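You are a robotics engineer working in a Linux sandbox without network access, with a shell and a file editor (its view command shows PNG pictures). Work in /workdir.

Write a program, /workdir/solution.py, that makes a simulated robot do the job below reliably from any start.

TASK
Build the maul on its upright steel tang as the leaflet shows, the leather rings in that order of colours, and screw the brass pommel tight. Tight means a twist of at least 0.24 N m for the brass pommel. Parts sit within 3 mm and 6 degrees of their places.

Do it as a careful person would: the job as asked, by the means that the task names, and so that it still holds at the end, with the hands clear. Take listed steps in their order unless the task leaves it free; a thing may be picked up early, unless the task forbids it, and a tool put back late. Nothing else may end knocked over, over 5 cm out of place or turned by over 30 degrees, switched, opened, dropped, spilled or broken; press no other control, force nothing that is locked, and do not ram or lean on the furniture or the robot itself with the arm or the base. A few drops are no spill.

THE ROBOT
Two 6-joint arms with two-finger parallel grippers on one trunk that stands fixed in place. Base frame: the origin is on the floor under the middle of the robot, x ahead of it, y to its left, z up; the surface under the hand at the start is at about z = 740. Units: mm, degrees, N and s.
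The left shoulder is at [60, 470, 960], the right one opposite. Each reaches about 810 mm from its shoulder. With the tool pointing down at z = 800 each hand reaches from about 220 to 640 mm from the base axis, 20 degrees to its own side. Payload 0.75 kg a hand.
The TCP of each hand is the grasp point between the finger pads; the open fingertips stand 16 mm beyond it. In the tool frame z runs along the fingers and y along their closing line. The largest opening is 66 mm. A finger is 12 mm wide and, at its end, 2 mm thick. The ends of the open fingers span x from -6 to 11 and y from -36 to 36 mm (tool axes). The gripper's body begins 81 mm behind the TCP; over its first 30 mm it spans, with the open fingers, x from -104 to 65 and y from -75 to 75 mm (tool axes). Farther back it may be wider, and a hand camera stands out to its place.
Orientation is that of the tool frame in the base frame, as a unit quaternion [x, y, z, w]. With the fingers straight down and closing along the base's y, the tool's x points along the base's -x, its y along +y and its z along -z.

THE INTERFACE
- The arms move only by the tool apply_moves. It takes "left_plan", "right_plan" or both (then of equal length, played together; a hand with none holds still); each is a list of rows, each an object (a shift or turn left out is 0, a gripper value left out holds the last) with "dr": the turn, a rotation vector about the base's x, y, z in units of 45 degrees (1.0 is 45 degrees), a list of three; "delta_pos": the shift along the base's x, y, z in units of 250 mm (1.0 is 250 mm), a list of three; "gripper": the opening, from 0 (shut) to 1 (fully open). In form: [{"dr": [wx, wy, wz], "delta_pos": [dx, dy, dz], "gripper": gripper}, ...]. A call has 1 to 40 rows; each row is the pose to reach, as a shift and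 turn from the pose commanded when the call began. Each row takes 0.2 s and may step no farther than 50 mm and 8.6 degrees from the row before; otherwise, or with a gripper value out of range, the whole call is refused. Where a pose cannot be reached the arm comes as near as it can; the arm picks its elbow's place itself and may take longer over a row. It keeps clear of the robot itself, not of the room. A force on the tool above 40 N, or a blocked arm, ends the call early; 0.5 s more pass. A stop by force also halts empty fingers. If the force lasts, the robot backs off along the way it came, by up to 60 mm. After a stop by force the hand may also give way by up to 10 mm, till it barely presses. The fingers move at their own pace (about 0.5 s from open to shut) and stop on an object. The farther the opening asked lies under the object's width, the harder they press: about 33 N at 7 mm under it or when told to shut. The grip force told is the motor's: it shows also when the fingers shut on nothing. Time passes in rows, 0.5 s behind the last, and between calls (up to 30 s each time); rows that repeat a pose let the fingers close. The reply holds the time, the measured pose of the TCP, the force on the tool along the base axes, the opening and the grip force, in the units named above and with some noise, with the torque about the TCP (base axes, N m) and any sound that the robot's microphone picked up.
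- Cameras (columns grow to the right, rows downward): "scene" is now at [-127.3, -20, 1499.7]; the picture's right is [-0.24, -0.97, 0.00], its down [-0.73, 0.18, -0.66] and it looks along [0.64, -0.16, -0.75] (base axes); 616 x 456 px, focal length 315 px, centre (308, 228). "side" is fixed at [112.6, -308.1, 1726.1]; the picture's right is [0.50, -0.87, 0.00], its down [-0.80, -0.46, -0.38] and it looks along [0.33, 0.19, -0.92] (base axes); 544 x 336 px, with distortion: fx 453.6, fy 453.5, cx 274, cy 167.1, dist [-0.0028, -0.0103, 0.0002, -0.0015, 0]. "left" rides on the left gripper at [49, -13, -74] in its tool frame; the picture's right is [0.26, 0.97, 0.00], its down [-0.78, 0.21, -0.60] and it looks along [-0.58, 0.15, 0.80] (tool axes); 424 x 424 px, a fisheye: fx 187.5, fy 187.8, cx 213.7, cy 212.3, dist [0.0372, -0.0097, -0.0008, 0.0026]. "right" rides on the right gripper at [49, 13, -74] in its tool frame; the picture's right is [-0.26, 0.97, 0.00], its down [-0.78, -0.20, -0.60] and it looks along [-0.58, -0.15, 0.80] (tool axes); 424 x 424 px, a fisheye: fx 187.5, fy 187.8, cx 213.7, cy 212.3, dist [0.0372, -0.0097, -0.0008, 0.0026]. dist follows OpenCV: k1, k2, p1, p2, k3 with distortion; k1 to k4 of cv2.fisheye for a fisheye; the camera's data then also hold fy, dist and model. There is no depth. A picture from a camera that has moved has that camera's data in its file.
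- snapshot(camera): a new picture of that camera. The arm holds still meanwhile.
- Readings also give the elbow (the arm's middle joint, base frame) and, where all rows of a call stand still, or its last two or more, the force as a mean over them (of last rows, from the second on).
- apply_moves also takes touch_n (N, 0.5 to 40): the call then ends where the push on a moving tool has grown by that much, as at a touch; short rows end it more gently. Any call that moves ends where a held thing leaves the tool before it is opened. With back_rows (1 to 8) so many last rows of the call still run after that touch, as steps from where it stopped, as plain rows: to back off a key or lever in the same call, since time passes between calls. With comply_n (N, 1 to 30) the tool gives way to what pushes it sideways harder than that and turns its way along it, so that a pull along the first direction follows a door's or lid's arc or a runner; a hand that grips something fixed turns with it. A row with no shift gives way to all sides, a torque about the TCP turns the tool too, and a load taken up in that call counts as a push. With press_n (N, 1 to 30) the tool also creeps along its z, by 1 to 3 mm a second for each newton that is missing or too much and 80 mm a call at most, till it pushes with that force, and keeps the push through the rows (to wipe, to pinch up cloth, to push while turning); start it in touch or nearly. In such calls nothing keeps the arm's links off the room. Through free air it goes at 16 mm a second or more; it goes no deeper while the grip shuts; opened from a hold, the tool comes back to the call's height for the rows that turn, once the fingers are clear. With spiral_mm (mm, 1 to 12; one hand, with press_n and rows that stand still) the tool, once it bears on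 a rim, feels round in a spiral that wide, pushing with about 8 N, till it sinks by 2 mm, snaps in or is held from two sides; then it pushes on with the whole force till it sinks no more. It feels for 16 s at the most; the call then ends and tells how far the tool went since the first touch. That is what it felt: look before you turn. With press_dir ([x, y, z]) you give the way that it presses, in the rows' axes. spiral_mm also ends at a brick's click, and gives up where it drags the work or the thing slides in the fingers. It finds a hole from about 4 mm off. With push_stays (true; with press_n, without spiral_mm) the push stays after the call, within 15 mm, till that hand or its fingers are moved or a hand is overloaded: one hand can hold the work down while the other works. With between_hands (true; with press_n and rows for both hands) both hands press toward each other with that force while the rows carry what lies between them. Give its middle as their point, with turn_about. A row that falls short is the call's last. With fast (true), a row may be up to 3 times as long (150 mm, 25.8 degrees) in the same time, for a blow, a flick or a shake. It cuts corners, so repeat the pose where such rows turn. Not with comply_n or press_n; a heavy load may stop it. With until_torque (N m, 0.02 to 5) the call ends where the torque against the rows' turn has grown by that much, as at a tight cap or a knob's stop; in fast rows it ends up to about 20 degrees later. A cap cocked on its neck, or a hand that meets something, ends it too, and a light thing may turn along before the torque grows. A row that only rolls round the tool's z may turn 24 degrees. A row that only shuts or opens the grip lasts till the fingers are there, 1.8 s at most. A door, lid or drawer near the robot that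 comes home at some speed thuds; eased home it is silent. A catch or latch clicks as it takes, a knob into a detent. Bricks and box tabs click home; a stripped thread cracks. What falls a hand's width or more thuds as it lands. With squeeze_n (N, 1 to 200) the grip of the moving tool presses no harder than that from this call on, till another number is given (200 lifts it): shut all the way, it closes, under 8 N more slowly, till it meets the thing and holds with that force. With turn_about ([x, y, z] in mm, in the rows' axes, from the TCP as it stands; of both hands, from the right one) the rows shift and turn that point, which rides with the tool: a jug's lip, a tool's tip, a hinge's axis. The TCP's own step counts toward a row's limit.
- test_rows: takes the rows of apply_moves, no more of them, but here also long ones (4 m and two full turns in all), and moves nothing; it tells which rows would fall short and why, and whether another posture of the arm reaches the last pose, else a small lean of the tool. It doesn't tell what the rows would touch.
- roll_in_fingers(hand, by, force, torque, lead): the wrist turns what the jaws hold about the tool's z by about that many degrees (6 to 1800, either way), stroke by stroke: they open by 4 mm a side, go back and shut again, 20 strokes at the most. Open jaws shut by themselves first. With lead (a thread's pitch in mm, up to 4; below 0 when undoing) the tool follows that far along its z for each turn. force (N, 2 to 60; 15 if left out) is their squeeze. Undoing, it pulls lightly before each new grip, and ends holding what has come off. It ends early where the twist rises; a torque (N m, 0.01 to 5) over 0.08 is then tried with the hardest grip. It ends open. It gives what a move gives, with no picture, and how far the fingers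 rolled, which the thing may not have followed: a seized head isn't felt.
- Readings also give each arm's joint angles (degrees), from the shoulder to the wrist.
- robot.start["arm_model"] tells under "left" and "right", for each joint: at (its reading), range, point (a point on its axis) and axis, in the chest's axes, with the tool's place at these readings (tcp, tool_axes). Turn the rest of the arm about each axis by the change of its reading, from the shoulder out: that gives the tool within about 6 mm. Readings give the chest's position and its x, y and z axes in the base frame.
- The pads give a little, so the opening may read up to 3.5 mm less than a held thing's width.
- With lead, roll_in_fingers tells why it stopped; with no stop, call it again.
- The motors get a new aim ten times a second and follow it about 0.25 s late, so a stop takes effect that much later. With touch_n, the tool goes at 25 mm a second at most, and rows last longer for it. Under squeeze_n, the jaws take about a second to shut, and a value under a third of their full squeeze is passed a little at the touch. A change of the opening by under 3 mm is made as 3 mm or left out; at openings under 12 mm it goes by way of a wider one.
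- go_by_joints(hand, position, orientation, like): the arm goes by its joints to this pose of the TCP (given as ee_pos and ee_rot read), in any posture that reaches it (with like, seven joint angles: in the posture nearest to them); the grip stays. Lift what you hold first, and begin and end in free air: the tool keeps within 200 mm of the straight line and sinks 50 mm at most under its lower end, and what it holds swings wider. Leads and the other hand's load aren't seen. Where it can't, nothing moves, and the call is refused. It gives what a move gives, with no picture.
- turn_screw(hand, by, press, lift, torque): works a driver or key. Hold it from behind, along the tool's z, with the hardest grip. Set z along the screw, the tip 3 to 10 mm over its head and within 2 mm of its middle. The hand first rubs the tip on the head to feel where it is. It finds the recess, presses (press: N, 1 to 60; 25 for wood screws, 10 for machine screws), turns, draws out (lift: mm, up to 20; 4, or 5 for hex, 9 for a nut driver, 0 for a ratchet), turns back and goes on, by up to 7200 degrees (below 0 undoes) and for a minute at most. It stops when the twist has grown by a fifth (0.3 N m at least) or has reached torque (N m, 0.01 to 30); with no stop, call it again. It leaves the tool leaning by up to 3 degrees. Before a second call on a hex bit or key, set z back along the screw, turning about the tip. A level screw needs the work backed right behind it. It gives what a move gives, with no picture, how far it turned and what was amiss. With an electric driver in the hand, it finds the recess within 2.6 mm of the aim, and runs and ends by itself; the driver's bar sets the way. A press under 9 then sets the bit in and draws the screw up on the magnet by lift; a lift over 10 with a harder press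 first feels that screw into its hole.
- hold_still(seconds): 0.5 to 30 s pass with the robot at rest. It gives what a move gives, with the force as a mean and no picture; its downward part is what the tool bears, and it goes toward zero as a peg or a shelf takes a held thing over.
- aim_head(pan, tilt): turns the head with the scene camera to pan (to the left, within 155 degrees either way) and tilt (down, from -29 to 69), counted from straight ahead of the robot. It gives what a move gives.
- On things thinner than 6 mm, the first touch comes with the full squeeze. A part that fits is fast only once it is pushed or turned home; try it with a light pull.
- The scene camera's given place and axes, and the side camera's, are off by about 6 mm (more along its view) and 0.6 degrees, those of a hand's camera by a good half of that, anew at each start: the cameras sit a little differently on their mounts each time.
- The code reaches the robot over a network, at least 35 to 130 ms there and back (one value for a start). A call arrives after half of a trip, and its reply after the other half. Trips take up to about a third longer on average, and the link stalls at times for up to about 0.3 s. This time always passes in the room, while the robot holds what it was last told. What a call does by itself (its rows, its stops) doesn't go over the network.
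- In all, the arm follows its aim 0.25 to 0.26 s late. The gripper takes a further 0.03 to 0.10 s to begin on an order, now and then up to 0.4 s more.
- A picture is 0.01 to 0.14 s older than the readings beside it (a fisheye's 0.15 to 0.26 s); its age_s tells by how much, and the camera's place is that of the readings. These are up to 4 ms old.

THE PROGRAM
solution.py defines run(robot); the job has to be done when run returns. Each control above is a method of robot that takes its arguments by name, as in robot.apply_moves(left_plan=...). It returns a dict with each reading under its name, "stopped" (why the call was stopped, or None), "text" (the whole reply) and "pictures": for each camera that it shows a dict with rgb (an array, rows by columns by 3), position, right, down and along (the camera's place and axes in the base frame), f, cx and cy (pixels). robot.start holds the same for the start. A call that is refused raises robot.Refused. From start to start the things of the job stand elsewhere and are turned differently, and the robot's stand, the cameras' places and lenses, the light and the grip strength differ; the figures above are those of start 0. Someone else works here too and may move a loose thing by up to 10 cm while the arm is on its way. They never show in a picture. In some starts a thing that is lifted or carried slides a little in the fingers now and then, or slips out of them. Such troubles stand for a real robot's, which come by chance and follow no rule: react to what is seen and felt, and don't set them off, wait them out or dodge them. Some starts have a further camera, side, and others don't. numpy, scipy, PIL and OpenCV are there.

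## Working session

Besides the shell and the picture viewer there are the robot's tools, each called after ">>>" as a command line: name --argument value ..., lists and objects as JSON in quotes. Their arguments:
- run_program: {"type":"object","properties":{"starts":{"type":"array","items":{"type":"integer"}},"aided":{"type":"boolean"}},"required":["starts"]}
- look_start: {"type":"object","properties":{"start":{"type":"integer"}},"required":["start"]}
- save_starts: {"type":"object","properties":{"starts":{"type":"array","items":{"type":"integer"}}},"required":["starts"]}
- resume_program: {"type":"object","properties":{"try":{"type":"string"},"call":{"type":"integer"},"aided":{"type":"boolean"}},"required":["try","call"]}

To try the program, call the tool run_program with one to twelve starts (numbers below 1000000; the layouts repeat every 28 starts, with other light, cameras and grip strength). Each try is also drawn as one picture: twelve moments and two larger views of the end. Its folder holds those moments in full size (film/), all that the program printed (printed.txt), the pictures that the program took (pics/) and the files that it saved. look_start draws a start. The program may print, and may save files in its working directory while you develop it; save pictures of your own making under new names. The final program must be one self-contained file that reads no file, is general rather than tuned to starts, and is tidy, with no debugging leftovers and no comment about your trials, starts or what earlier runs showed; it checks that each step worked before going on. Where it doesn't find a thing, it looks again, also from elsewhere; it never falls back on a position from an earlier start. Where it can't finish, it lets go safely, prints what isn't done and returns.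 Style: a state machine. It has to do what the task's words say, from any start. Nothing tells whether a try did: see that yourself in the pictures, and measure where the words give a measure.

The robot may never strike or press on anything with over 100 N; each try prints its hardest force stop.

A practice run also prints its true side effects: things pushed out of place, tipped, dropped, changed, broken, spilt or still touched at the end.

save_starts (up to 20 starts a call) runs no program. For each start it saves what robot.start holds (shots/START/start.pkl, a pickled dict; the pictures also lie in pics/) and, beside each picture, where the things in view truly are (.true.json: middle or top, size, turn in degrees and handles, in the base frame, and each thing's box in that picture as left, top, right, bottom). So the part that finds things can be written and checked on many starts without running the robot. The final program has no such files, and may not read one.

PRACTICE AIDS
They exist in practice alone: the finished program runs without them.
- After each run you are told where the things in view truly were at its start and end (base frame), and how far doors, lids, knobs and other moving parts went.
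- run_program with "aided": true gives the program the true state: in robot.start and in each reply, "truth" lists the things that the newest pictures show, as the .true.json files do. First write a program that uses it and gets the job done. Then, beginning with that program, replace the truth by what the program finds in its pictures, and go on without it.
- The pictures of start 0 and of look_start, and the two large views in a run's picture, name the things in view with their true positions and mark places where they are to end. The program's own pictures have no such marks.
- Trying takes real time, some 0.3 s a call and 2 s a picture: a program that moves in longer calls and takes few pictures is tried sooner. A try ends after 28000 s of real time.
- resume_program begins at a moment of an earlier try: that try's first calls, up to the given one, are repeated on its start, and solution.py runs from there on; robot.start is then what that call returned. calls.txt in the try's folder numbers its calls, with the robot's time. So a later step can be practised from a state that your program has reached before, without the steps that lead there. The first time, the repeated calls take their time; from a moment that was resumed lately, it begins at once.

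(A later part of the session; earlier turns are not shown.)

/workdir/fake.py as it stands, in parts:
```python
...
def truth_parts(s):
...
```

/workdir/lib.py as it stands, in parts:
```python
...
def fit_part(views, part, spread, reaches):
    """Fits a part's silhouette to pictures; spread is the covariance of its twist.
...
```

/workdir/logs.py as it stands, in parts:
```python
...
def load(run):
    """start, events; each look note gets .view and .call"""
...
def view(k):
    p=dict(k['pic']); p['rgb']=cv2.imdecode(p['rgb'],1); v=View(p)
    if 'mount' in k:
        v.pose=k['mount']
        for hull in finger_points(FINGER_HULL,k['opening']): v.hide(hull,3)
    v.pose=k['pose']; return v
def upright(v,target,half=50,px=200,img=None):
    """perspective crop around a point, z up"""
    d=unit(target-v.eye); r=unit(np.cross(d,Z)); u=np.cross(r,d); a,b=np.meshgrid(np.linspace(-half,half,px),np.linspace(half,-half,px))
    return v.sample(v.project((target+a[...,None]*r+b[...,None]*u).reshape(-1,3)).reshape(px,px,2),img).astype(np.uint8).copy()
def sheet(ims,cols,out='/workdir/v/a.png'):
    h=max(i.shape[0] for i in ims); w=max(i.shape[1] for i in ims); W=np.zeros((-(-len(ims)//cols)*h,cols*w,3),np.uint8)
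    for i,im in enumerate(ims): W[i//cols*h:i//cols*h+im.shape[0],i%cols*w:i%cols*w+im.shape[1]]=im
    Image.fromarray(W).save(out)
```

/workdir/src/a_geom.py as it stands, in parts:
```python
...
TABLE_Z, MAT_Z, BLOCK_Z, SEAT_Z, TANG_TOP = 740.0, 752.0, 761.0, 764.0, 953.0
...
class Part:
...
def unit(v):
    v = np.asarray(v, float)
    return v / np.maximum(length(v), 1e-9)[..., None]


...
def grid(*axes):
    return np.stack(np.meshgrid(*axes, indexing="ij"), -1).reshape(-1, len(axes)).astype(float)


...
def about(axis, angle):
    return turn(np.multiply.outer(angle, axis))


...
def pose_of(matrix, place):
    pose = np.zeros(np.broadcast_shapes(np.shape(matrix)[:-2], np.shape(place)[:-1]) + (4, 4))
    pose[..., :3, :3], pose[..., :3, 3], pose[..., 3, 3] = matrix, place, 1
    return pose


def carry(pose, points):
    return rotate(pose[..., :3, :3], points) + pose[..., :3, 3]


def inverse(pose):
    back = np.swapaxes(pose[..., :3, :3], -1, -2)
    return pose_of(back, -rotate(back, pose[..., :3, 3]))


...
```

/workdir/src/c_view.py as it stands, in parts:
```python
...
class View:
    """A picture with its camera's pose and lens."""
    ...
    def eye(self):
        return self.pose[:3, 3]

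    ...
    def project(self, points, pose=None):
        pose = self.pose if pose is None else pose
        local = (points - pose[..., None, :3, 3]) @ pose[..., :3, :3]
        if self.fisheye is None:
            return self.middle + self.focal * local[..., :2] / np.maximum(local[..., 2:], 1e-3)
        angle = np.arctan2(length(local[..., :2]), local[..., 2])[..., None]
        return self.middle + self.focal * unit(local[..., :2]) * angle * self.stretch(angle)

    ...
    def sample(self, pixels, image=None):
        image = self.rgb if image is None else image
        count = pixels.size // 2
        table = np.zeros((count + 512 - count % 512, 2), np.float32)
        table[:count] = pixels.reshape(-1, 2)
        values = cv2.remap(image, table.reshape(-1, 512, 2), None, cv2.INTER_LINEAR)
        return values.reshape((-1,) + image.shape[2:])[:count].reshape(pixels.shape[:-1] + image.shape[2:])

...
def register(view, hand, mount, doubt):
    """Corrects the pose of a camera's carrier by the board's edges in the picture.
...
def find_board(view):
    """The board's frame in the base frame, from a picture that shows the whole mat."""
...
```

```bash
cd /workdir; cat logs.py; cat fake.py; cat /tmp/d.py; cat src/x3.py; ls shots | head -40; ls shots/0 shots/0/pics; nproc; free -g
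```

```text
import pickle,cv2,numpy as np
from lib import *
from PIL import Image
np.set_printoptions(precision=1,suppress=True,linewidth=220)
def load(run):
    """start, events; each look note gets .view and .call"""
    st,L=pickle.load(open(f'/workdir/runs/{run}/log.pkl','rb')); n=0; ev=[]; last=None; truth=st.get('truth')
    for a,t,k in L:
        if a!='note':
            n+=1
            if k['pictures']: last=k
            ev.append((a,n,dict(args=t,**k)))
        else:
            k=dict(k)
            if t in('look','scene'): k['pic']=list(last['pictures'].values())[0]; k['truth']=last.get('truth')
            ev.append((t,n,k))
    return st,ev
def view(k):
    p=dict(k['pic']); p['rgb']=cv2.imdecode(p['rgb'],1); v=View(p)
    if 'mount' in k:
        v.pose=k['mount']
        for hull in finger_points(FINGER_HULL,k['opening']): v.hide(hull,3)
    v.pose=k['pose']; return v
def upright(v,target,half=50,px=200,img=None):
    """perspective crop around a point, z up"""
    d=unit(target-v.eye); r=unit(np.cross(d,Z)); u=np.cross(r,d); a,b=np.meshgrid(np.linspace(-half,half,px),np.linspace(half,-half,px))
    return v.sample(v.project((target+a[...,None]*r+b[...,None]*u).reshape(-1,3)).reshape(px,px,2),img).astype(np.uint8).copy()
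def sheet(ims,cols,out='/workdir/v/a.png'):
    h=max(i.shape[0] for i in ims); w=max(i.shape[1] for i in ims); W=np.zeros((-(-len(ims)//cols)*h,cols*w,3),np.uint8)
    for i,im in enumerate(ims): W[i//cols*h:i//cols*h+im.shape[0],i%cols*w:i%cols*w+im.shape[1]]=im
    Image.fromarray(W).save(out)
"""Kinematic stand-in with a crude ray-cast picture, only to catch Python errors and test planning."""
import pickle,json,glob,numpy as np,lib
from lib import *
COL=dict(black=(30,30,30),brown=(85,55,40),red=(140,42,42),white=(215,210,190),brass=(170,135,50),blue=(42,58,95),green=(50,85,60))
def truth_parts(s):
    s%=28
    al={(t['name'],tuple(t['centre'])):t for f in glob.glob(f'/workdir/shots/{s}/pics/*.true.json') for t in json.load(open(f))['things']}
    tang=np.array([c for (n,c) in al if n=='maul tang'][0])*[1,1,0]
    full=max((json.load(open(f))['things'] for f in glob.glob(f'/workdir/shots/{s}/pics/*.true.json')),key=lambda L:sum('leather' in t['name'] for t in L))
    rings=[tuple(t['centre']) for t in full if 'leather' in t['name']]; assert len(rings)==8
    names='black brown brown white red white brown black'.split(); out=[]
    for (n,c),t in al.items():
        k={'maul head':HEAD,'brass collar':COLLAR,'brass pommel':POMMEL}.get(n)
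        if 'leather' in n: k=RINGS[names[rings.index(c)]]
        if 'spare' in n: k=RINGS['green' if c[1]>tang[1] else 'blue']
        if k: p=np.array(c)-tang; out.append(Part(k,p,about(Y,t['tilt']*np.sign(p[0]))@Z))
    return tang,out
class Fake:
    class Refused(Exception): pass
    def __init__(s,n):
        s.start=pickle.load(open(f'/workdir/shots/{n}/start.pkl','rb')); s.tang,s.parts=truth_parts(n); s.t=0
        s.T={k:pose_of(Rotation.from_quat(s.start[k+'_ee_rot']).as_matrix(),s.start[k+'_ee_pos']) for k in ('left','right')}
        s.w={k:66. for k in s.T}; s.mount={k:inverse(s.T[k])@View(s.start['pictures'][k]).pose for k in s.T}; s.head=View(s.start['pictures']['scene']).pose; s.held={}
    def reply(s):
        r=dict(s.start,stopped=None,text='',pictures={},time=s.t)
        for k,T in s.T.items():
            r[k+'_ee_pos']=T[:3,3].tolist(); r[k+'_ee_rot']=Rotation.from_matrix(T[:3,:3]).as_quat().tolist(); r[k+'_width']=s.w[k]
            sg=1 if k=='right' else -1
            r[k+'_joint angles']=np.insert(backward(shifted(T,[-60,470*sg,-960]))*[sg,1,1,sg,1,sg],2,0).tolist()
        return r
    def apply_moves(s,left_plan=None,right_plan=None,**kw):
        for k,pl in (('left',left_plan),('right',right_plan)):
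            if not pl: continue
            assert len(pl)<=40; T0=s.T[k]; s.t+=.2*len(pl)+.5
            for row in pl:
                T=twisted(T0,np.r_[np.array(row.get('dr',[0,0,0]))*45,np.array(row.get('delta_pos',[0,0,0]))*250]); d=twist_to(T,s.T[k])
                assert length(d[:3])<8.6 and length(d[3:])<50,d
                s.T[k]=T
                if k in s.held: p,c,a=s.held[k]; p.centre=carry(T,c)-s.tang; p.axis=T[:3,:3]@a
                if 'gripper' in row:
                    assert 0<=row['gripper']<=1
                    w=row['gripper']*66
                    if k in s.held and w>s.w[k]:
                        p=s.held.pop(k)[0]; p.axis=Z.copy()
                        if length(p.centre[:2])>6: p.centre[2]=MAT_Z+p.kind.height/2
                    for p in s.parts:
                        if k not in s.held and p.distance(carry(T,[3,0,8])-s.tang)<2 and w<2*p.kind.radius:
                            s.held[k]=(p,carry(inverse(T),p.centre+s.tang),T[:3,:3].T@p.axis)
                    s.w[k]=2*s.held[k][0].kind.radius-1.5 if k in s.held else w
        return s.reply()
    def go_by_joints(s,hand,position,orientation,like=None):
        s.T[hand]=pose_of(Rotation.from_quat(orientation).as_matrix(),position); return s.reply()
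    def hold_still(s,seconds): return s.reply()
    def aim_head(s,pan,tilt):
        s.head=pose_of(about(Z,pan)@about(Y,tilt)@np.array([[0,0,1],[-1,0,0],[0,-1,0.]]),s.head[:3,3]); return s.reply()
    def snapshot(s,camera):
        p=dict(s.start['pictures'][camera]); T=s.head if camera=='scene' else s.T[camera]@s.mount[camera]
        p.update(position=T[:3,3],right=T[:3,0],down=T[:3,1],along=T[:3,2]); v=View(p); v.pose=shifted(v.pose,-s.tang)
        px=np.stack(np.indices(v.free.shape)[::-1],-1).astype(float); P=v.on_level(px,MAT_Z); im=np.zeros(P.shape,np.uint8); im[:]=(70,52,40)
        im[on_mat(P)]=(68,100,82)
        def hull(pts,c):
            if ((pts-v.eye)@v.pose[:3,2]).min()>5: cv2.fillConvexPoly(im,cv2.convexHull((v.project(pts)*16).astype(np.int32)),c,cv2.LINE_8,4)
        hull(grid((-45,45),(-45,45),(752,761)),(170,127,78))
        for q in sorted(s.parts+[Part(Kind('t','steel',5,192),857*Z,Z)],key=lambda q:-length(q.centre-v.eye)):
            e=unit(np.cross(q.axis,[.3,.9,.1])); c=about(q.axis,np.arange(0,360,10))@e*q.kind.radius
            hull(q.centre+np.vstack([c+q.axis*q.kind.height/2,c-q.axis*q.kind.height/2]),COL.get(q.kind.colour,(150,150,155)))
        if camera!='scene':
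            for f in finger_points(np.vstack([FINGERTIP]),s.w[camera]): hull(carry(s.T[camera],f)-s.tang,(20,20,20))
        p['rgb']=cv2.GaussianBlur(im,(0,0),.7); tr=[dict(name='maul tang',centre=s.tang+853*Z)]+[dict(name={'head':'maul head','collar':'brass collar','pommel':'brass pommel'}.get(q.kind.name,'spare ring' if q.kind.colour in('blue','green') else 'leather ring'),centre=q.centre+s.tang,tilt=0,yaw=0) for q in s.parts]
        return dict(stopped=None,text='',pictures={camera:p},truth=tr)
if __name__=='__main__':
    import sys,os,solution; os.chdir('/tmp'); S=solution.Stiction; S.DROOP=S.SLACK_BY_LOAD=0*S.DROOP; S.SLACK=0*S.SLACK+.03
    for n in sys.argv[1:]: solution.run(Fake(int(n)))
import sys; sys.path.insert(0,'/workdir')
from logs import *
import time,fake
ims=[]
for run in ('008_start7','008_start0'):
    st,ev=load(run); tang,parts=fake.truth_parts(int(run.split('start')[1]))
    sc=[view(k) for t,n,k in ev if t=='scene']; hs=[view(k) for t,n,k in ev if t=='look'][:12]
    for views in (sc,hs):
        t=time.time(); scores,seen=spot_parts(views); print(time.time()-t)
        im=np.zeros(seen.shape+(3,))
        for k,s in scores.items():
            c={'black':(120,120,120),'brown':(200,100,40),'red':(255,0,0),'white':(255,255,255),'blue':(60,60,255),'green':(0,255,0),'brass':(255,255,0)}[k.colour] if k is not HEAD else (255,0,255)
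            im+=np.clip(s,0,1)[...,None]*c
        ims.append(cv2.resize(np.clip(im,0,255).astype(np.uint8)[::-1,::-1],None,fx=2,fy=2))
        o=[]
        for p in parts:
            i,j=np.round((p.centre[:2]-[PLAN_X[0],PLAN_Y[0]])/CELL).astype(int); o.append('%s %.2f'%(p.kind.name.split()[0],scores[POMMEL if p.kind is COLLAR else p.kind][i-2:i+3,j-2:j+3].max()))
        print(*o)
sheet(ims,2)
STATE=b'gASVOBEAAAAAAAB9lCiMBGxlZnSUfZQojAZlcnJvcnOUjBZudW1weS5fY29yZS5tdWx0aWFycmF5lIwMX3JlY29uc3RydWN0lJOUjAVudW1weZSMB25kYXJyYXmUk5RLAIWUQwFilIeUUpQoSwFLGIWUaAeMBWR0eXBllJOUjAJmOJSJiIeUUpQoSwOMATyUTk5OSv////9K/////0sAdJRiiUPA7UEgcvSx7L8TCPf7MLnRP7st3sIWPdU/2xr78yOz+D/Arwl7Z/3lPzk5lIhAS8c/AAAAAAAAAAAgs6KfsTK4v84QSWqB0ca/NsdaIpmLvj+H6qx60zSzPwAAAAAAAAAAwBh7WFhANr+5PoiAOY/cv4ji6uE+XcK/kK6VT9y+FsCMQWNCH9MgwOl2BKDeBf+/8iRu4FT8xL8lUTE/lIXPv3yX+sRdS2c/4l1AGbnMtb+ostXZSqWvv7MxtkQvT+2/lHSUYowFbW91bnSUaAZoCUsAhZRoC4eUUpQoSwFLBEsEhpRoE4lDgMB4Hn45TdA/RX3Xfc/T6L/tWiKUfHjivwrzrKqmqUlA0m2+ucvx7j/h9pRwUzzKP84gJ0ZSW8M/Btzvd3zQJ8D+lqO89gxQP3u8qMERGOO/2OHrCNut6T+Pitd4s1xSwAAAAAAAAAAAAAAAAAAAAAAAAAAAAAAAAAAAAAAAAPA/lHSUYowIc2hvdWxkZXKUaAZoCUsAhZRoC4eUUpQoSwFLBEsEhpRoE4lDgFhyJ32Z/+8/l405mtI/hL8AAAAAAAAAACpRz99kL3/Al405mtI/hD9Ycid9mf/vPwAAAAAAAAAARcfBfBdjgUAAAAAAAAAAAAAAAAAAAAAAAAAAAAAA8D+amZmZmQGOQAAAAAAAAAAAAAAAAAAAAAAAAAAAAAAAAAAAAAAAAPA/lHSUYowDYWltlGgGaAlLAIWUaAuHlFKUKEsBSwaFlGgTiUMwTewuuNGRRsAU8E+B5cVDQK1cauppG0VAa3Qs7XWZC8A7zKsYn3tQQH/hOlqudgdAlHSUYowEY29ycpRoBmgJSwCFlGgLh5RSlChLAUsGhZRoE4lDMHQ3oRNgCLs/Xj8DsYSBkD81Ri3xP5iUPwCwfwrrhKu/ADKpyaqYxz8AAJewrEavP5R0lGJ1jAVyaWdodJR9lChoA2gGaAlLAIWUaAuHlFKUKEsBSxiFlGgTiUPA0XCTP40j0L/GXHq8on/aPzXTBGhd+8a/47Z3QYV08b+jBsCuIY/tv6CjG1dH4PQ/AAAAAAAAAAChdynz47uwP4IaNGQUYrK/z0+oEiedxj8gCxUrJq+dPwAAAAAAAAAAFnIDJ2tkYz8n3o3PcwDUvzVtzwNYqKS/qBuf4N/7NMBg8X625xUfwE6qpTOS8qu/Nl14rXe51D+LD/FU5nuzv1a6X+x34JQ/JQAillmE4j+llyoVjZ7pPyMcES4S3fS/lHSUYmgYaAZoCUsAhZRoC4eUUpQoSwFLBEsEhpRoE4lDgB2TVoKEbNC/ubt68API6L/GJYo1Y4Hivy7aUfAR+0dASD65d6nt7j/1YJWIsVPKvw/5lEHCpMO/3pDt9guAK0DkAkgKKWgZv8u5hxpdJeO/HhWqU/Sj6T/5uPH18RJSwAAAAAAAAAAAAAAAAAAAAAAAAAAAAAAAAAAAAAAAAPA/lHSUYmgfaAZoCUsAhZRoC4eUUpQoSwFLBEsEhpRoE4lDgFhyJ32Z/+8/l405mtI/hL8AAAAAAAAAAIK6Mi2wmn7Al405mtI/hD9Ycid9mf/vPwAAAAAAAAAAZN1C0hT5d8AAAAAAAAAAAAAAAAAAAAAAAAAAAAAA8D+amZmZmQGOQAAAAAAAAAAAAAAAAAAAAAAAAAAAAAAAAAAAAAAAAPA/lHSUYmgmaAZoCUsAhZRoC4eUUpQoSwFLBoWUaBOJQzD8gD02V2lCQB5YBuTG30FAHppry4sNTEAAwtvO/+bTP3ZT6wnF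EEpArNS8Pt0y1j+UdJRiaC1oBmgJSwCFlGgLh5RSlChLAUsGhZRoE4lDMDZE4uQi6bg/znbTnxu/nj8HDZf2mlenP1zo3TpY29u/wFfR91qRzr8AoII0aWfMv5R0lGJ1jAVzdGFydJR9lCiMDmNoZXN0IHBvc2l0aW9ulF2UKEe/uZmZmZmZmke/uZmZmZmZmkdAjgGZmZmZmmWMCWFybV9tb2RlbJR9lCiMBGxlZnSUfZQojAJhdJRdlChHQEpwo9cKPXFHQDVo9cKPXClHAAAAAAAAAABHQFB0euFHrhRHP5R64UeuFHtHQFeBR64UeuFHQEpMzMzMzM1ljAVyYW5nZZRdlChdlChHwGXgAAAAAABHQGXgAAAAAABlXZQoR8BaAAAAAAAAR0BRgAAAAAAAZV2UKEcAAAAAAAAAAEcAAAAAAAAAAGVdlChHQAAAAAAAAABHQGZAAAAAAABlXZQoR8Bl4AAAAAAAR0Bl4AAAAAAAZV2UKEfAWkAAAAAAAEdAX4AAAAAAAGVdlChHwGXgAAAAAABHQGXgAAAAAABlZYwFcG9pbnSUXZQoXZQoR0BOAAAAAAAAR0B9YAAAAAAAR8BIDMzMzMzNZV2UKEdATgAAAAAAAEdAfWAAAAAAAEcAAAAAAAAAAGVdlChHQE4AAAAAAABHQH1gAAAAAABHAAAAAAAAAABlXZQoR0Bj8AAAAAAAR0B1KAAAAAAAR0BwGZmZmZmaZV2UKEdAcYGZmZmZmkdAZmZmZmZmZkdAcLTMzMzMzWVdlChHQHVGZmZmZmZHQFjmZmZmZmZHQHEBmZmZmZplXZQoR0B1MAAAAAAAR0BZWZmZmZmaR0Bk7MzMzMzNZWWMBGF4aXOUXZQoXZQoRwAAAAAAAAAARwAAAAAAAAAAR7/wAAAAAAAAZV2UKEc/6YN7SiM5wUc/41Cw8nuy/0cAAAAAAAAAAGVdlChHAAAAAAAAAABHAAAAAAAAAABHAAAAAAAAAABlXZQoRz/pg3tKIznBRz/jULDye7L/RwAAAAAAAAAAZV2UKEe/40ojOcDr7kc/6Xwb2lEZzke/qNT987ZFomVdlChHP+mDe0ojOcFHP+NP3ztkWh1Hvzo24uscQy1lXZQoRz+LPQfIS13MR7+RaHKwIMScRz/v/lyR0U48ZWWMBnNsaWRlc5RdlCiJiYmJiYmJZYwDdGNwlF2UKEdAdRzMzMzMzUdAWcAAAAAAAEdAUhmZmZmZmmWMCXRvb2xfYXhlc5RdlChdlChHv+//Lkjopx5HP3BiTdLxqfxHP4nOB19v0iBlXZQoRz9xNATqSowVRz/v/lyR0U48Rz+RaHKwIMScZV2UKEe/iZmZmZmZmkc/kWhysCDEnEe/7/5ckdFOPGVldYwFcmlnaHSUfZQoaFxdlChHwEXAAAAAAABHQAY9cKPXCj1HAAAAAAAAAABHQFjszMzMzM1Hv8HrhR64UexHQFPHCj1wo9dHwEWnrhR64UhlaF5dlChdlChHwGXgAAAAAABHQGXgAAAAAABlXZQoR8BaAAAAAAAAR0BRgAAAAAAAZV2UKEcAAAAAAAAAAEcAAAAAAAAAAGVdlChHQAAAAAAAAABHQGZAAAAAAABlXZQoR8Bl4AAAAAAAR0Bl4AAAAAAAZV2UKEfAWkAAAAAAAEdAX4AAAAAAAGVdlChHwGXgAAAAAABHQGXgAAAAAABlZWhnXZQoXZQoR0BOAAAAAAAAR8B9YAAAAAAAR8BIDMzMzMzNZV2UKEdATgAAAAAAAEfAfWAAAAAAAEcAAAAAAAAAAGVdlChHQE4AAAAAAABHwH1gAAAAAABHAAAAAAAAAABlXZQoR0BcbMzMzMzNR8CASAAAAAAAR0ByjMzMzMzNZV2UKEdAb+zMzMzMzUfAhHszMzMzM0dAb7AAAAAAAGVdlChHQHRjMzMzMzNHwIaUzMzMzM1HQGz8zMzMzM1lXZQoR0B0PmZmZmZmR8CGhmZmZmZmR0BfzMzMzMzNZWVocF2UKF2UKEcAAAAAAAAAAEcAAAAAAAAAAEc/8AAAAAAAAGVdlChHP+YGjbi6xxFHP+c2eg+QlrxHAAAAAAAAAABlXZQoRwAAAAAAAAAARwAAAAAAAAAARwAAAAAAAAAAZV2UKEc/5gaNuLrHEUc/5zZ6D5CWvEcAAAAAAAAAAGVdlChHP+apkwvg3tNHv+WB19v0h/1Hv8upKjBVMmFlXZQoRz/mBBiTdLxqRz/nOO801qFiR79i13MY/FBIZV2UKEe/llK9PDYRNEc/kdFOO801qEe/7/y5I6KceGVlaHldlCiJiYmJiYmJZWh7XZQoR0B0HmZmZmZmR8CGeMzMzMzNR0BAGZmZmZmaZWh9XZQoXZQoR7/v/lyR0U48Rz9r2lEZzgdf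Rz+VgQYk3S8bZV2UKEc/byEtdzGPxUc/7/5ckdFOPEc/kdFOO801qGVdlChHv5WBBiTdLxtHP5HRTjvNNahHv+/8uSOinHhlZXV1dYwEcGljc5R9lChoAX2UKIwIcG9zaXRpb26UaAZoCUsAhZRoC4eUUpQoSwFLA4WUaBOJQxjNzMzMzCxyQDMzMzMzc1ZAMzMzMzNJkUCUdJRijAVyaWdodJRoBmgJSwCFlGgLh5RSlChLAUsDhZRoE4lDGF3cRgN4C9C/nDOitDf47j8rhxbZzveTP5R0lGKMBGRvd26UaAZoCUsAhZRoC4eUUpQoSwFLA4WUaBOJQxiGWtO84xTpP7dif9k9ecg/1JrmHafo4j+UdJRijAVhbG9uZ5RoBmgJSwCFlGgLh5RSlChLAUsDhZRoE4lDGFjKMsSxLuI/mEwVjErqxD8CK4cW2c7pv5R0lGKMAWaUR0BncAAAAAAAjAJjeJRHQGq2ZmZmZmaMAmN5lEdAaomZmZmZmowCZnmUR0BneZmZmZmajARkaXN0lGgGaAlLAIWUaAuHlFKUKEsBSwSFlGgTiUMgzojS3uALoz/oaiv2l92Dvy1DHOviNkq/lPYGX5hMZT+UdJRijAVtb2RlbJSMB2Zpc2hleWWUjAVhZ2Vfc5RHP81wo9cKPXGMA3JnYpRoBmgJSwCFlGgLh5RSlChLAUsESwRLA4eUaBCMAnUxlImIh5RSlChLA4wBfJROTk5K/////0r/////SwB0lGKJQzAAAAAAAAAAAAAAAAAAAAAAAAAAAAAAAAAAAAAAAAAAAAAAAAAAAAAAAAAAAAAAAACUdJRidWg0fZQojAhwb3NpdGlvbpRoBmgJSwCFlGgLh5RSlChLAUsDhZRoE4lDGM3MzMzMNHFAMzMzMzMbhsDNzMzMzKyQQJR0lGKMBXJpZ2h0lGgGaAlLAIWUaAuHlFKUKEsBSwOFlGgTiUMYPZtVn6ut0D9q3nGKjuTuP+0NvjCZKog/lHSUYowEZG93bpRoBmgJSwCFlGgLh5RSlChLAUsDhZRoE4lDGF66SQwCK+k/9wZfmEwVzL+3Yn/ZPXniP5R0lGKMBWFsb25nlGgGaAlLAIWUaAuHlFKUKEsBSwOFlGgTiUMYCfmgZ7Pq4T9Q/Bhz1xLCv3KKjuTyH+q/lHSUYmjCR0BncAAAAAAAjAJjeJRHQGq2ZmZmZmaMAmN5lEdAaomZmZmZmowCZnmUR0BneZmZmZmajARkaXN0lGgGaAlLAIWUaAuHlFKUKEsBSwSFlGgTiUMgzojS3uALoz/oaiv2l92Dvy1DHOviNkq/lPYGX5hMZT+UdJRijAVtb2RlbJSMB2Zpc2hleWWUjAVhZ2Vfc5RHP8tkWhysCDFo0GgGaAlLAIWUaAuHlFKUKEsBSwRLBEsDh5Ro14lDMAAAAAAAAAAAAAAAAAAAAAAAAAAAAAAAAAAAAAAAAAAAAAAAAAAAAAAAAAAAAAAAAJR0lGJ1dXUu'
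import base64,pickle
def restore(robot):
    S=pickle.loads(base64.b64decode(STATE)); r=robot.hold_still(seconds=0.5)
    robot.start=dict(r,**S['start']); robot.start['pictures']=S['pics']; b=Bench(robot); robot.tang=np.array([566,-78,0.])
    for a in b.arms:
        s=S[a.side]; a.model.errors=s['errors']; a.model.covariance*=1e-6; a.model.shoulder=s['shoulder']; a.mount=s['mount']; a.aim=s['aim']; a.correction=s['corr']; a.mount_known=True; a.model.learn=lambda *a:None
    return b
def pom(robot):
    robot.snapshot(camera='scene'); t=[t for t in robot.truth if 'pommel' in t['name']]
    return t and (np.array(t[0]['centre'])-robot.tang,t[0]['tilt'],t[0]['yaw'])
def run(robot):
    b=restore(robot); arm=b.arms[1]; b.park(b.arms[0])
    arm.held=Part(POMMEL,carry(inverse(arm.pose),np.array([1.5,0,971])),Z)
    d=-arm.model.shoulder[:3,3]; rad=np.degrees(np.arctan2(d[1],d[0]))
    def at(z,yaw,tilt=35): R=attitude(rad+yaw,tilt); return pose_of(R,(z+11)*Z-R@G)
    G=arm.held.centre; zz=lambda: carry(arm.pose,G)-11*Z
    Y_=np.arange(0,90); span=Y_[joint_room(arm.joints(np.array([at(950,y) for y in Y_])))>0].max(); print('span',span)
    def arc(z,y0,y1,step=30,**k): return arm.follow(arm.joints(np.array([at(z,y) for y in np.linspace(y0,y1,20)[1:]])),step,**k)
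    y=arm.pose[:3,2]; y=np.degrees(np.arctan2(y[1],y[0]))-rad
    arc(961,y,span); arm.settle(at(957,span),.5); arm.glide(at(949,span),3,free=False); arm.glide(at(945,span),3,free=False); z=zz()[2]; print(zz(),pom(robot))
    for i in range(22):
        T=[]
        for a,c in((span,0),(0,-span)):
            arc(z-2.5,a,c,free=False); T.append(np.r_[zz(),arm.force,100*arm.torque[2]])
        z=zz()[2]; yy=arm.pose[:3,2]; yy=np.degrees(np.arctan2(yy[1],yy[0]))-rad
        arm.grip(46); p=pom(robot)
        print(i,*T,'%.1f'%(yy+span),p)
        arc(z,-span,span); t0=arm.torque[2]; arm.settle(at(z,span),1,1,3); arm.grip(0)
    arm.grip(50); arm.glide(shifted(arm.pose,-50*heading(rad+span)+20*Z)); b.look(arm)
0
1
10
11
12
13
14
15
16
17
18
19
2
20
21
22
23
24
25
26
27
3
4
5
6
7
8
9
shots/0:
pics
start.pkl

shots/0/pics:
000_left.json
000_left.png
000_left.true.json
000_right.json
000_right.png
000_right.true.json
000_scene.json
000_scene.png
000_scene.true.json
000_side.json
000_side.png
000_side.true.json
2
               total        used        free      shared  buff/cache   available
Mem:               3           0           3           0           0           3
Swap:              0           0           0
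```

View /workdir/shots/14/pics/000_scene.png

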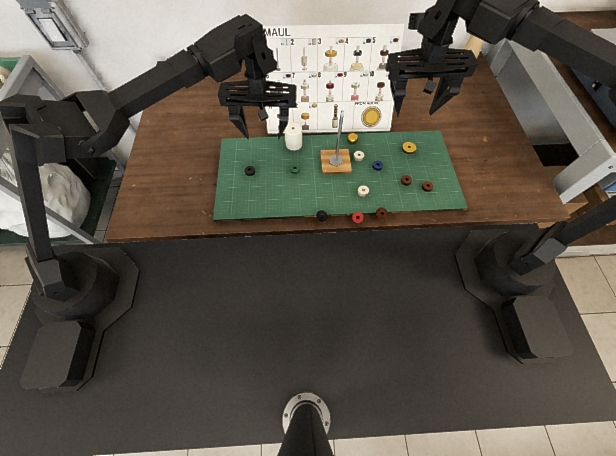

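```bash
cd /workdir; cat runs/012_start2/printed.txt | cut -c1-230 | head -40; cat > /tmp/f.py <<'E'
import sys; sys.path.insert(0,'/workdir')
from logs import *
import time,fake
st,ev=load('011_start2'); tang,parts=fake.truth_parts(2)
ims=[]; rng=np.random.default_rng(0)
for i,(t,n,k) in enumerate(ev):
    if t=='pre':
        looks=[e for e in ev[i-1:] if e[0]=='look'][:3]
        kind=[p.kind for p in parts if p.kind.name==k['kind']][0]
        out=[]
        for l in looks[:2]:
            v=view(l[2]); p=Part(kind,k['centre']+np.r_[rng.normal(size=2)*3,0],Z)
            t0=time.time(); f,s=fit_part([v],p,np.diag([1e-4]*3+[25,25,1e-4]),(7,4,2,1.5))
            out+=[f.centre-k['centre'],'%.2f'%s]
            im=upright(v,k['centre'],45,200)
            ims.append(im)
        print(k['kind'],*out,'%.2f'%(time.time()-t0))
sheet(ims,7)
E
python3 /tmp/f.py
```

```text
span 49
[  0.7   1.1 947.7] (array([  1.,   1., 958.]), 0, 55.0)
0 [  2.9   0.5 947.6   8.7   5.    2.1  10. ] [  0.1  -1.8 947.5  -8.   -8.8   0.7  11. ] 0.2 (array([  0.,   0., 958.]), 0, -44.0)
1 [  2.3   0.4 948.3   6.5   4.3  -0.2  10. ] [ -1.2  -1.2 948.   -8.   -8.1  -0.5  10. ] 0.2 (array([  0.,   0., 958.]), 0, -145.0)
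2 [  4.3   2.6 948.7   8.9   5.7  -0.4   5. ] [  1.8  -1.6 948.   -6.4  -8.6   1.1  18. ] 0.7 (array([  0.,   0., 957.]), 0, 121.0)
3 [  7.9   2.8 947.9   9.    4.8   0.2  11. ] [  3.2  -1.  947.2   2.4   2.1   5.7   2. ] -0.3 (array([  0.,   0., 957.]), 0, 23.0)
4 [  5.2   0.1 946.6   8.2   5.4  -0.2  11. ] [  2.8  -2.9 946.3  -8.6  -9.3  -0.7  14. ] 0.3 (array([  0.,   0., 956.]), 0, -77.0)
5 [  6.4   1.5 947.    8.    5.5   0.2   9. ] [  3.2  -2.1 946.5   0.8   0.8   4.   14. ] 0.5 (array([  0.,   0., 956.]), 0, -176.0)
6 [  4.8   0.9 947.1   8.2   5.6   0.8   9. ] [  1.7  -1.7 946.5  -9.6  -9.4   0.4  15. ] 0.5 (array([  0.,   0., 956.]), 0, 86.0)
7 [  6.7   2.2 946.6   7.1   4.    1.4   8. ] [  3.3  -1.4 945.6  -3.4  -4.6   1.1  15. ] 0.1 (array([  0.,   0., 955.]), 0, -14.0)
8 [  6.6   1.2 945.2   8.4   5.3   2.7  11. ] [  1.3  -0.1 944.4  -8.9 -10.3   1.6  14. ] 0.3 (array([  0.,   0., 955.]), 0, -116.0)
9 [  3.5   1.8 947.5   7.4   4.1   2.1  10. ] [  0.    0.1 946.4  -9.3  -9.1   1.1  11. ] 1.8 (array([  0.,   0., 955.]), 0, 151.0)
10 [  4.7   1.4 946.9   8.6   5.    2.5  14. ] [  1.   -0.1 946.3  -8.5  -8.9   0.9  12. ] 0.9 (array([  0.,   0., 954.]), 0, 53.0)
11 [  7.5   3.3 944.5   9.3   5.3   1.5  10. ] [  2.4  -3.  944.  -10.4 -11.8  -0.4  16. ] 0.3 (array([  0.,   0., 954.]), 0, -48.0)
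12 [  1.9   0.5 941.3   8.3   6.2   0.8   8. ] [  0.7  -2.6 941.3  -8.3  -9.3   0.2  11. ] 1.0 (array([  0.,   0., 954.]), 0, -146.0)
13 [  4.7   2.1 942.1   8.9   4.5   1.8  12. ] [  1.   -0.8 941.5  -9.2  -9.4   0.   13. ] 0.6 (array([  0.,   0., 953.]), 0, 116.0)
14 [  3.3  -0.2 942.6   7.2   4.9   2.4  10. ] [  4.6  -2.1 942.2  -6.   -7.3   1.8  14. ] 0.1 (array([  0.,   0., 953.]), 0, 17.0)
15 [  5.1   2.  943.1   8.3   4.7   2.4  10. ] [  2.    0.6 942.3  -9.3  -9.9   0.7  13. ] 0.6 (array([  0.,   0., 953.]), 0, -85.0)
16 [  3.1   0.4 942.3   7.4   4.4   2.1  14. ] [  1.7  -0.9 942.   -9.2  -9.3  -0.1  15. ] 1.2 (array([  0.,   0., 952.]), 0, 178.0)
17 [  4.4   2.3 941.3   7.1   3.6   0.9   5. ] [  3.3  -1.9 941.1  -9.9 -11.4   0.1   9. ] 0.4 (array([  0.,   0., 952.]), 0, 80.0)
18 [  3.1  -0.5 941.4   7.9   5.    2.6  13. ] [  0.5  -1.4 940.8  -8.4 -10.3  -0.3  15. ] 1.3 (array([  0.,   0., 952.]), 0, -21.0)
19 [  1.7   0.1 940.7   7.8   4.5   1.7  11. ] [  1.1  -0.8 940.5  -8.1  -9.2   0.   14. ] 1.0 (array([  0.,   0., 951.]), 0, -118.0)
20 [  3.8   1.2 941.4   8.6   5.4   2.8  13. ] [  2.5  -1.6 941.   -9.5 -10.7   1.6  12. ] 0.7 (array([  0.,   0., 951.]), 0, 144.0)
21 [  4.2   1.1 942.4   7.2   5.    2.4  10. ] [  3.7  -1.5 941.7  -1.5  -2.2   1.6   5. ] 0.2 (array([  0.,   0., 951.]), 0, 58.0)
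calls 170 cpu 2
head [ 0.1  0.1 -0. ] 0.77 [-0.1  0.7  0. ] 0.78 0.01
head [-0.  -0.1 -0. ] 0.87 [ 1.3 -0.  -0. ] 0.86 0.01
collar [ 0.1 -0.2 -0. ] 0.77 [ 0.5 -0.2 -0. ] 0.65 0.01
black ring [-1.   1.1 -0. ] 0.90 [-0.5  1.5 -0. ] 0.90 0.01
black ring [-0.2  0.3 -0. ] 0.94 [-0.3  0.2 -0. ] 0.89 0.01
brown ring [-0.3 -0.6 -0. ] 0.33 [-1.  -3.4  0. ] 0.24 0.01
brown ring [-0.8  1.  -0. ] 0.64 [-2.8 -1.6 -0. ] 0.25 0.01
brown ring [-0.6 -0.2 -0. ] 0.91 [ 0.2 -0.3 -0. ] 0.69 0.01
white ring [ 0.1 -0.5  0. ] 0.98 [-0.1 -0.5 -0. ] 0.77 0.01
red ring [0.7 0.4 0. ] 0.89 [1.5 0.6 0. ] 0.66 0.01
white ring [0.2 0.6 0. ] 0.97 [0.7 0.3 0. ] 0.86 0.01
brown ring [ 0.  -0.1  0. ] 0.69 [ 0.  -0.5 -0. ] 0.46 0.01
black ring [-0.  -0.1 -0. ] 0.85 [-0.2  0.  -0. ] 0.84 0.01
pommel [-1.7 -0.4 -0. ] 0.51 [-1.5 -0.8 -0. ] 0.39 0.01
```

View /workdir/v/a.png

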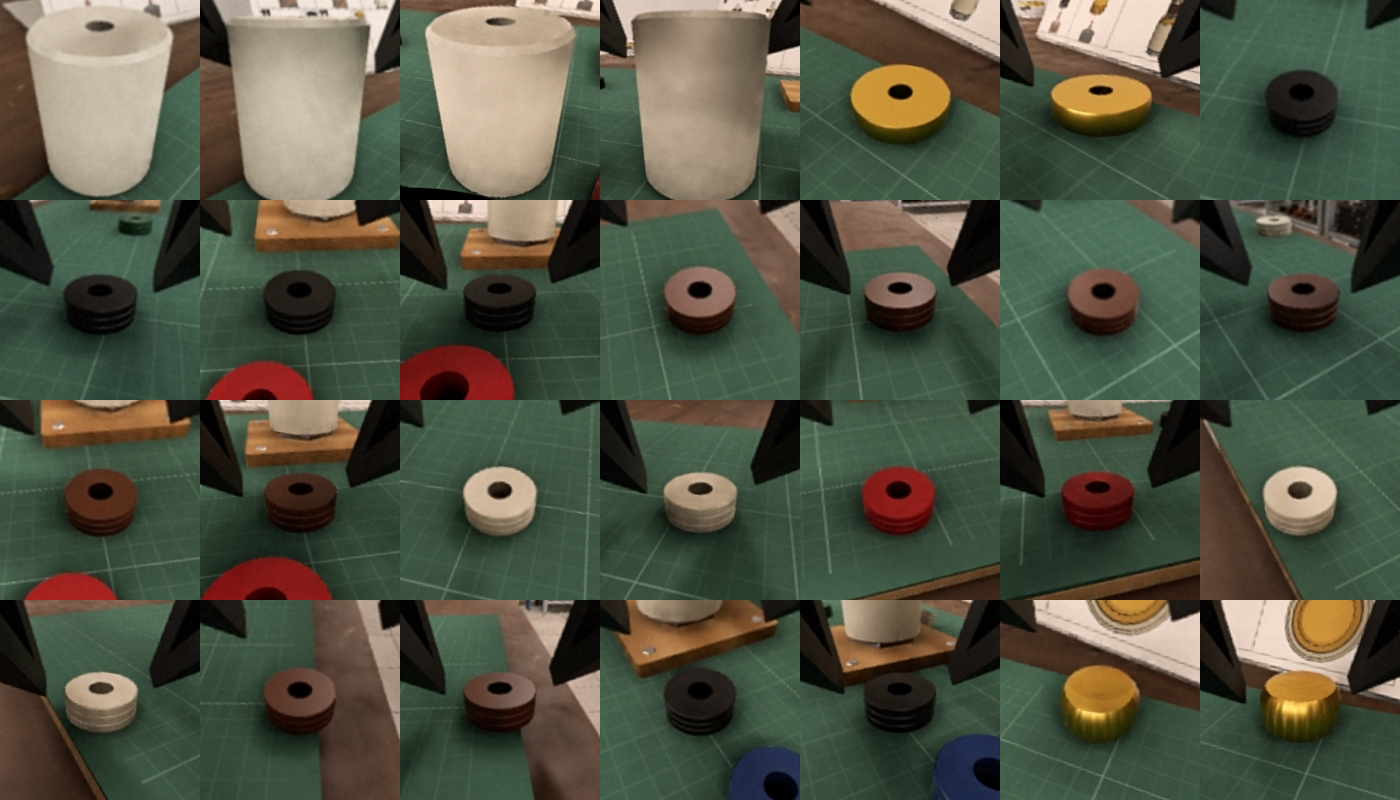

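```bash
cd /workdir; cat > /tmp/g.py <<'E'
import sys,json; sys.path.insert(0,'/workdir')
from logs import *
import fake
for s in range(0,28,3):
    tang,_=fake.truth_parts(s)
    t=[t for t in json.load(open(f'/workdir/shots/{s}/pics/000_scene.true.json'))['things'] if 'leaf' in t['name'] or 'card' in t['name']]
    print(s,tang,t)
ims=[]
for run in ('008_start7','008_start0','011_start2'):
    st,ev=load(run)
    sc=[view(k) for t,n,k in ev if t=='scene']; hs=[view(k) for t,n,k in ev if t=='look'][:12]
    for v in sc+[hs[5],hs[11]]: ims.append(upright(v,np.array([200,0,870.]),280,460)[70:400])
sheet(ims,3)
E
python3 /tmp/g.py
```

```text
0 [ 466. -178.    0.] [{'name': 'maul leaflet', 'centre': [741.0, -258.0, 873.0], 'size': [420.0, 193.0, 265.0], 'yaw': -91.0, 'tilt': 0, 'foot_top_z': [740.0, 1005.0], 'box': [241, 102, 373, 208]}]
3 [566. -78.   0.] []
6 [566. -78.   0.] []
9 [566. -28.   0.] []
12 [566. -78.   0.] []
15 [566. -78.   0.] []
18 [616.  72.   0.] []
21 [566. -78.   0.] []
24 [466. -78.   0.] []
27 [566. -78.   0.] []
```

View /workdir/v/a.png

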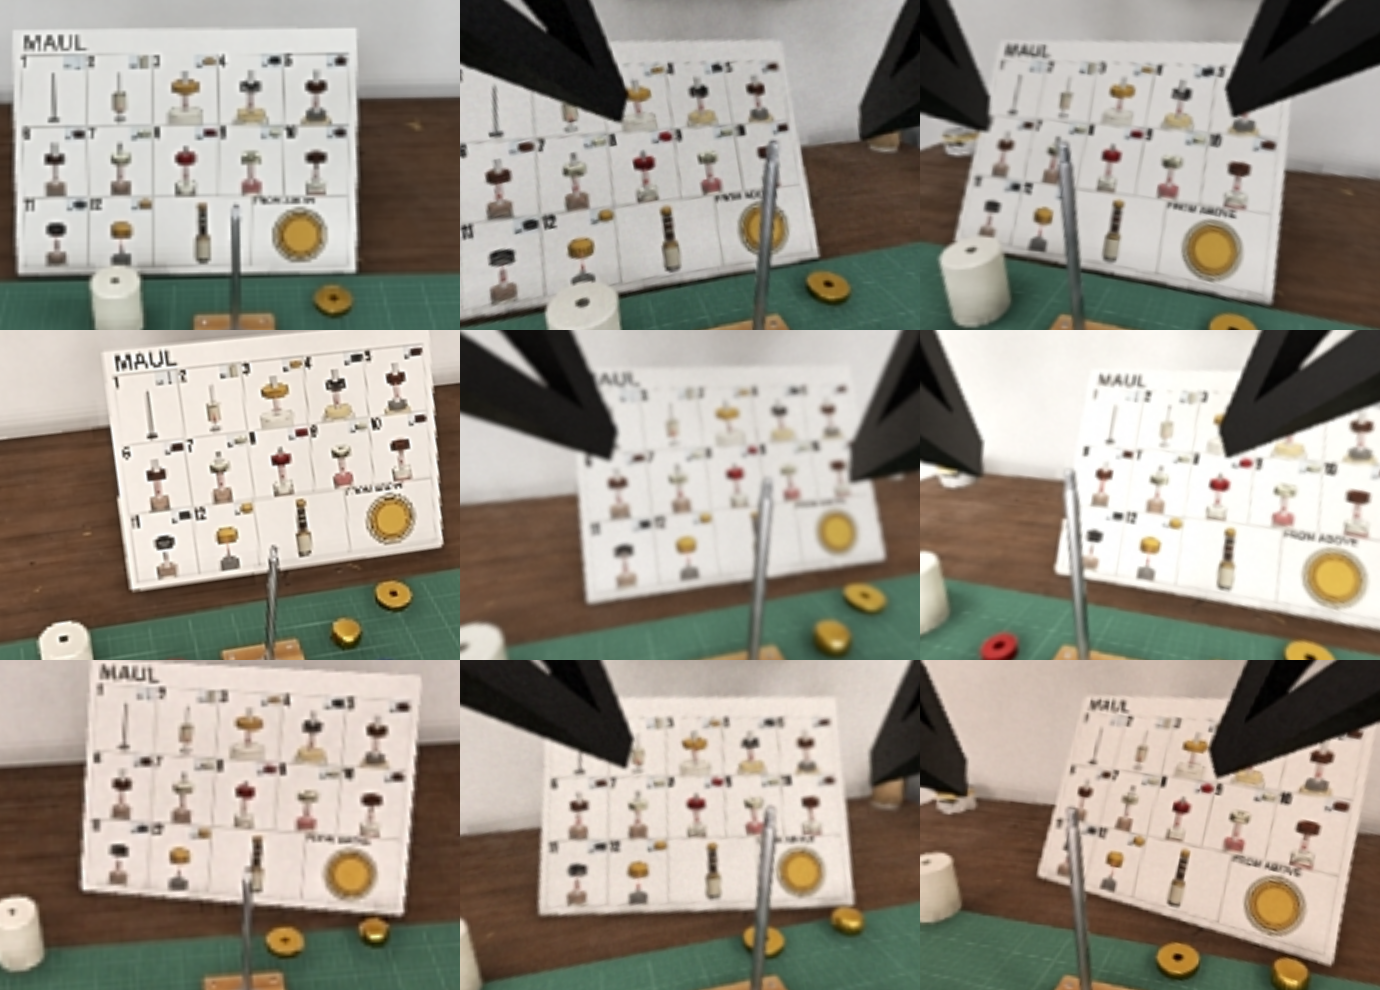

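```bash
cd /workdir; cat > /tmp/h.py <<'E'
import sys,json,time; sys.path.insert(0,'/workdir')
from logs import *
import fake
CARD_WIDTH, CARD_SLANT = 420.0, 282.0
def card_points(places, spots):
    """Points on the leaflet's face (rightward, upward from the middle of its foot) for places (x, y, yaw)."""
    face = spots[:, :1] * -Y + spots[:, 1:] * unit([96.5, 0, 265])
    return carry(pose_of(about(Z, places[..., 2]), places * [1, 1, 0] + TABLE_Z * Z)[..., None, :, :], face)
def find_card(view):
    half=CARD_WIDTH/2
    rim = np.vstack([grid(np.linspace(-half+10, half-10, 16), [0]), grid([-half, half], np.linspace(15, 110, 6))])
    inward = np.where(rim[:, 1:] > 0, -np.sign(rim) * [1, 0], [0, 1])
    light = np.log(cv2.GaussianBlur(view.rgb.min(-1), (0, 0), 1) + 20)
    best = np.array([200.0, 0, 0])
    for step, count in ((10, 12), (3, 4), (1, 3)):
        places = best + step * grid(*[range(-count, count + 1)] * 3) * [1, 1.3, 0.25]
        inner, outer = (view.sample(view.project(card_points(places, rim + s * (2 + step / 2) * inward)), light) for s in (1, -1))
        contrast = (inner - outer).mean(1)
        best = places[contrast.argmax()]
    return best, contrast.max()
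def scene_of(s):
    st=pickle.load(open(f'/workdir/shots/{s}/start.pkl','rb')); v=View(st['pictures']['scene']); b=find_board(v)
    if b is None: return None
    register(v,inverse(b)@v.pose,np.eye(4),np.diag([1.,1,1,400,400,400])); return v
if __name__=='__main__':
    V=[]
    for run in ('008_start7','008_start0','011_start2'):
        st,ev=load(run); V+=[view(k) for t,n,k in ev if t=='scene']
    V+=[scene_of(s) for s in range(28)]
    ims=[]; R=[]
    for v in V:
        if v is None: print('none'); continue
        t=time.time(); p,c=find_card(v); print(p,'%.2f %.2f'%(c,time.time()-t),end=' | ')
        sp=grid(range(290,-10,-1),range(-220,220))[:,::-1]
        R.append(v.sample(v.project(card_points(p,sp))).reshape(300,440,3))
    sheet([cv2.resize(r,None,fx=.5,fy=.5,interpolation=cv2.INTER_AREA).astype(np.uint8) for r in R],6)
    Image.fromarray(cv2.resize(np.percentile(R,65,axis=0).astype(np.uint8),None,fx=2,fy=2)).save('/workdir/v/b.png')
E
python3 /tmp/h.py
```

```text
[138.   54.6  -1. ] 0.51 0.10 | [178.  -75.4  -1.2] 0.63 0.08 | [191.  -11.7 -12.2] 0.53 0.08 | [178.  -75.4  -1.5] 0.59 0.08 | [ 160.  -119.6   -5. ] 0.64 0.08 | [192.  -13.  -12.5] 0.48 0.07 | [144.   63.7  -1. ] 0.45 0.08 | [173.   61.1   6. ] 0.59 0.08 | [159.   10.4   2.8] 0.33 0.08 | [185.    0.    0.8] 0.31 0.08 | [149.   81.9 -23.2] 0.24 0.08 | [171.  -48.1   3.8] 0.42 0.08 | [300.   23.4   6. ] 0.22 0.07 | [177.   20.8   0.8] 0.46 0.08 | [162.  -55.9  -5. ] 0.39 0.08 | [189.  -27.3  -9.2] 0.35 0.08 | [189.  -15.6   4. ] 0.29 0.07 | [141.    7.8  -1. ] 0.50 0.08 | [183.  -42.9  -1.5] 0.47 0.08 | [168.  150.8  -1.2] 0.32 0.08 | [250.    0.   18.5] 0.22 0.07 | [141.   23.4  -1.2] 0.38 0.08 | [189.  -46.8  -3. ] 0.36 0.08 | [194.   52.   -0.2] 0.37 0.08 | [182.    9.1   6.5] 0.39 0.08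 | [146.   11.7   1.2] 0.41 0.08 | [177.   35.1  -4.2] 0.40 0.08 | [192.  -48.1   3.2] 0.34 0.08 | [167.  -70.2   0. ] 0.40 0.08 | [263.  -39.    5.5] 0.22 0.08 | [169.  120.9   1.2] 0.28 0.08 | 
```

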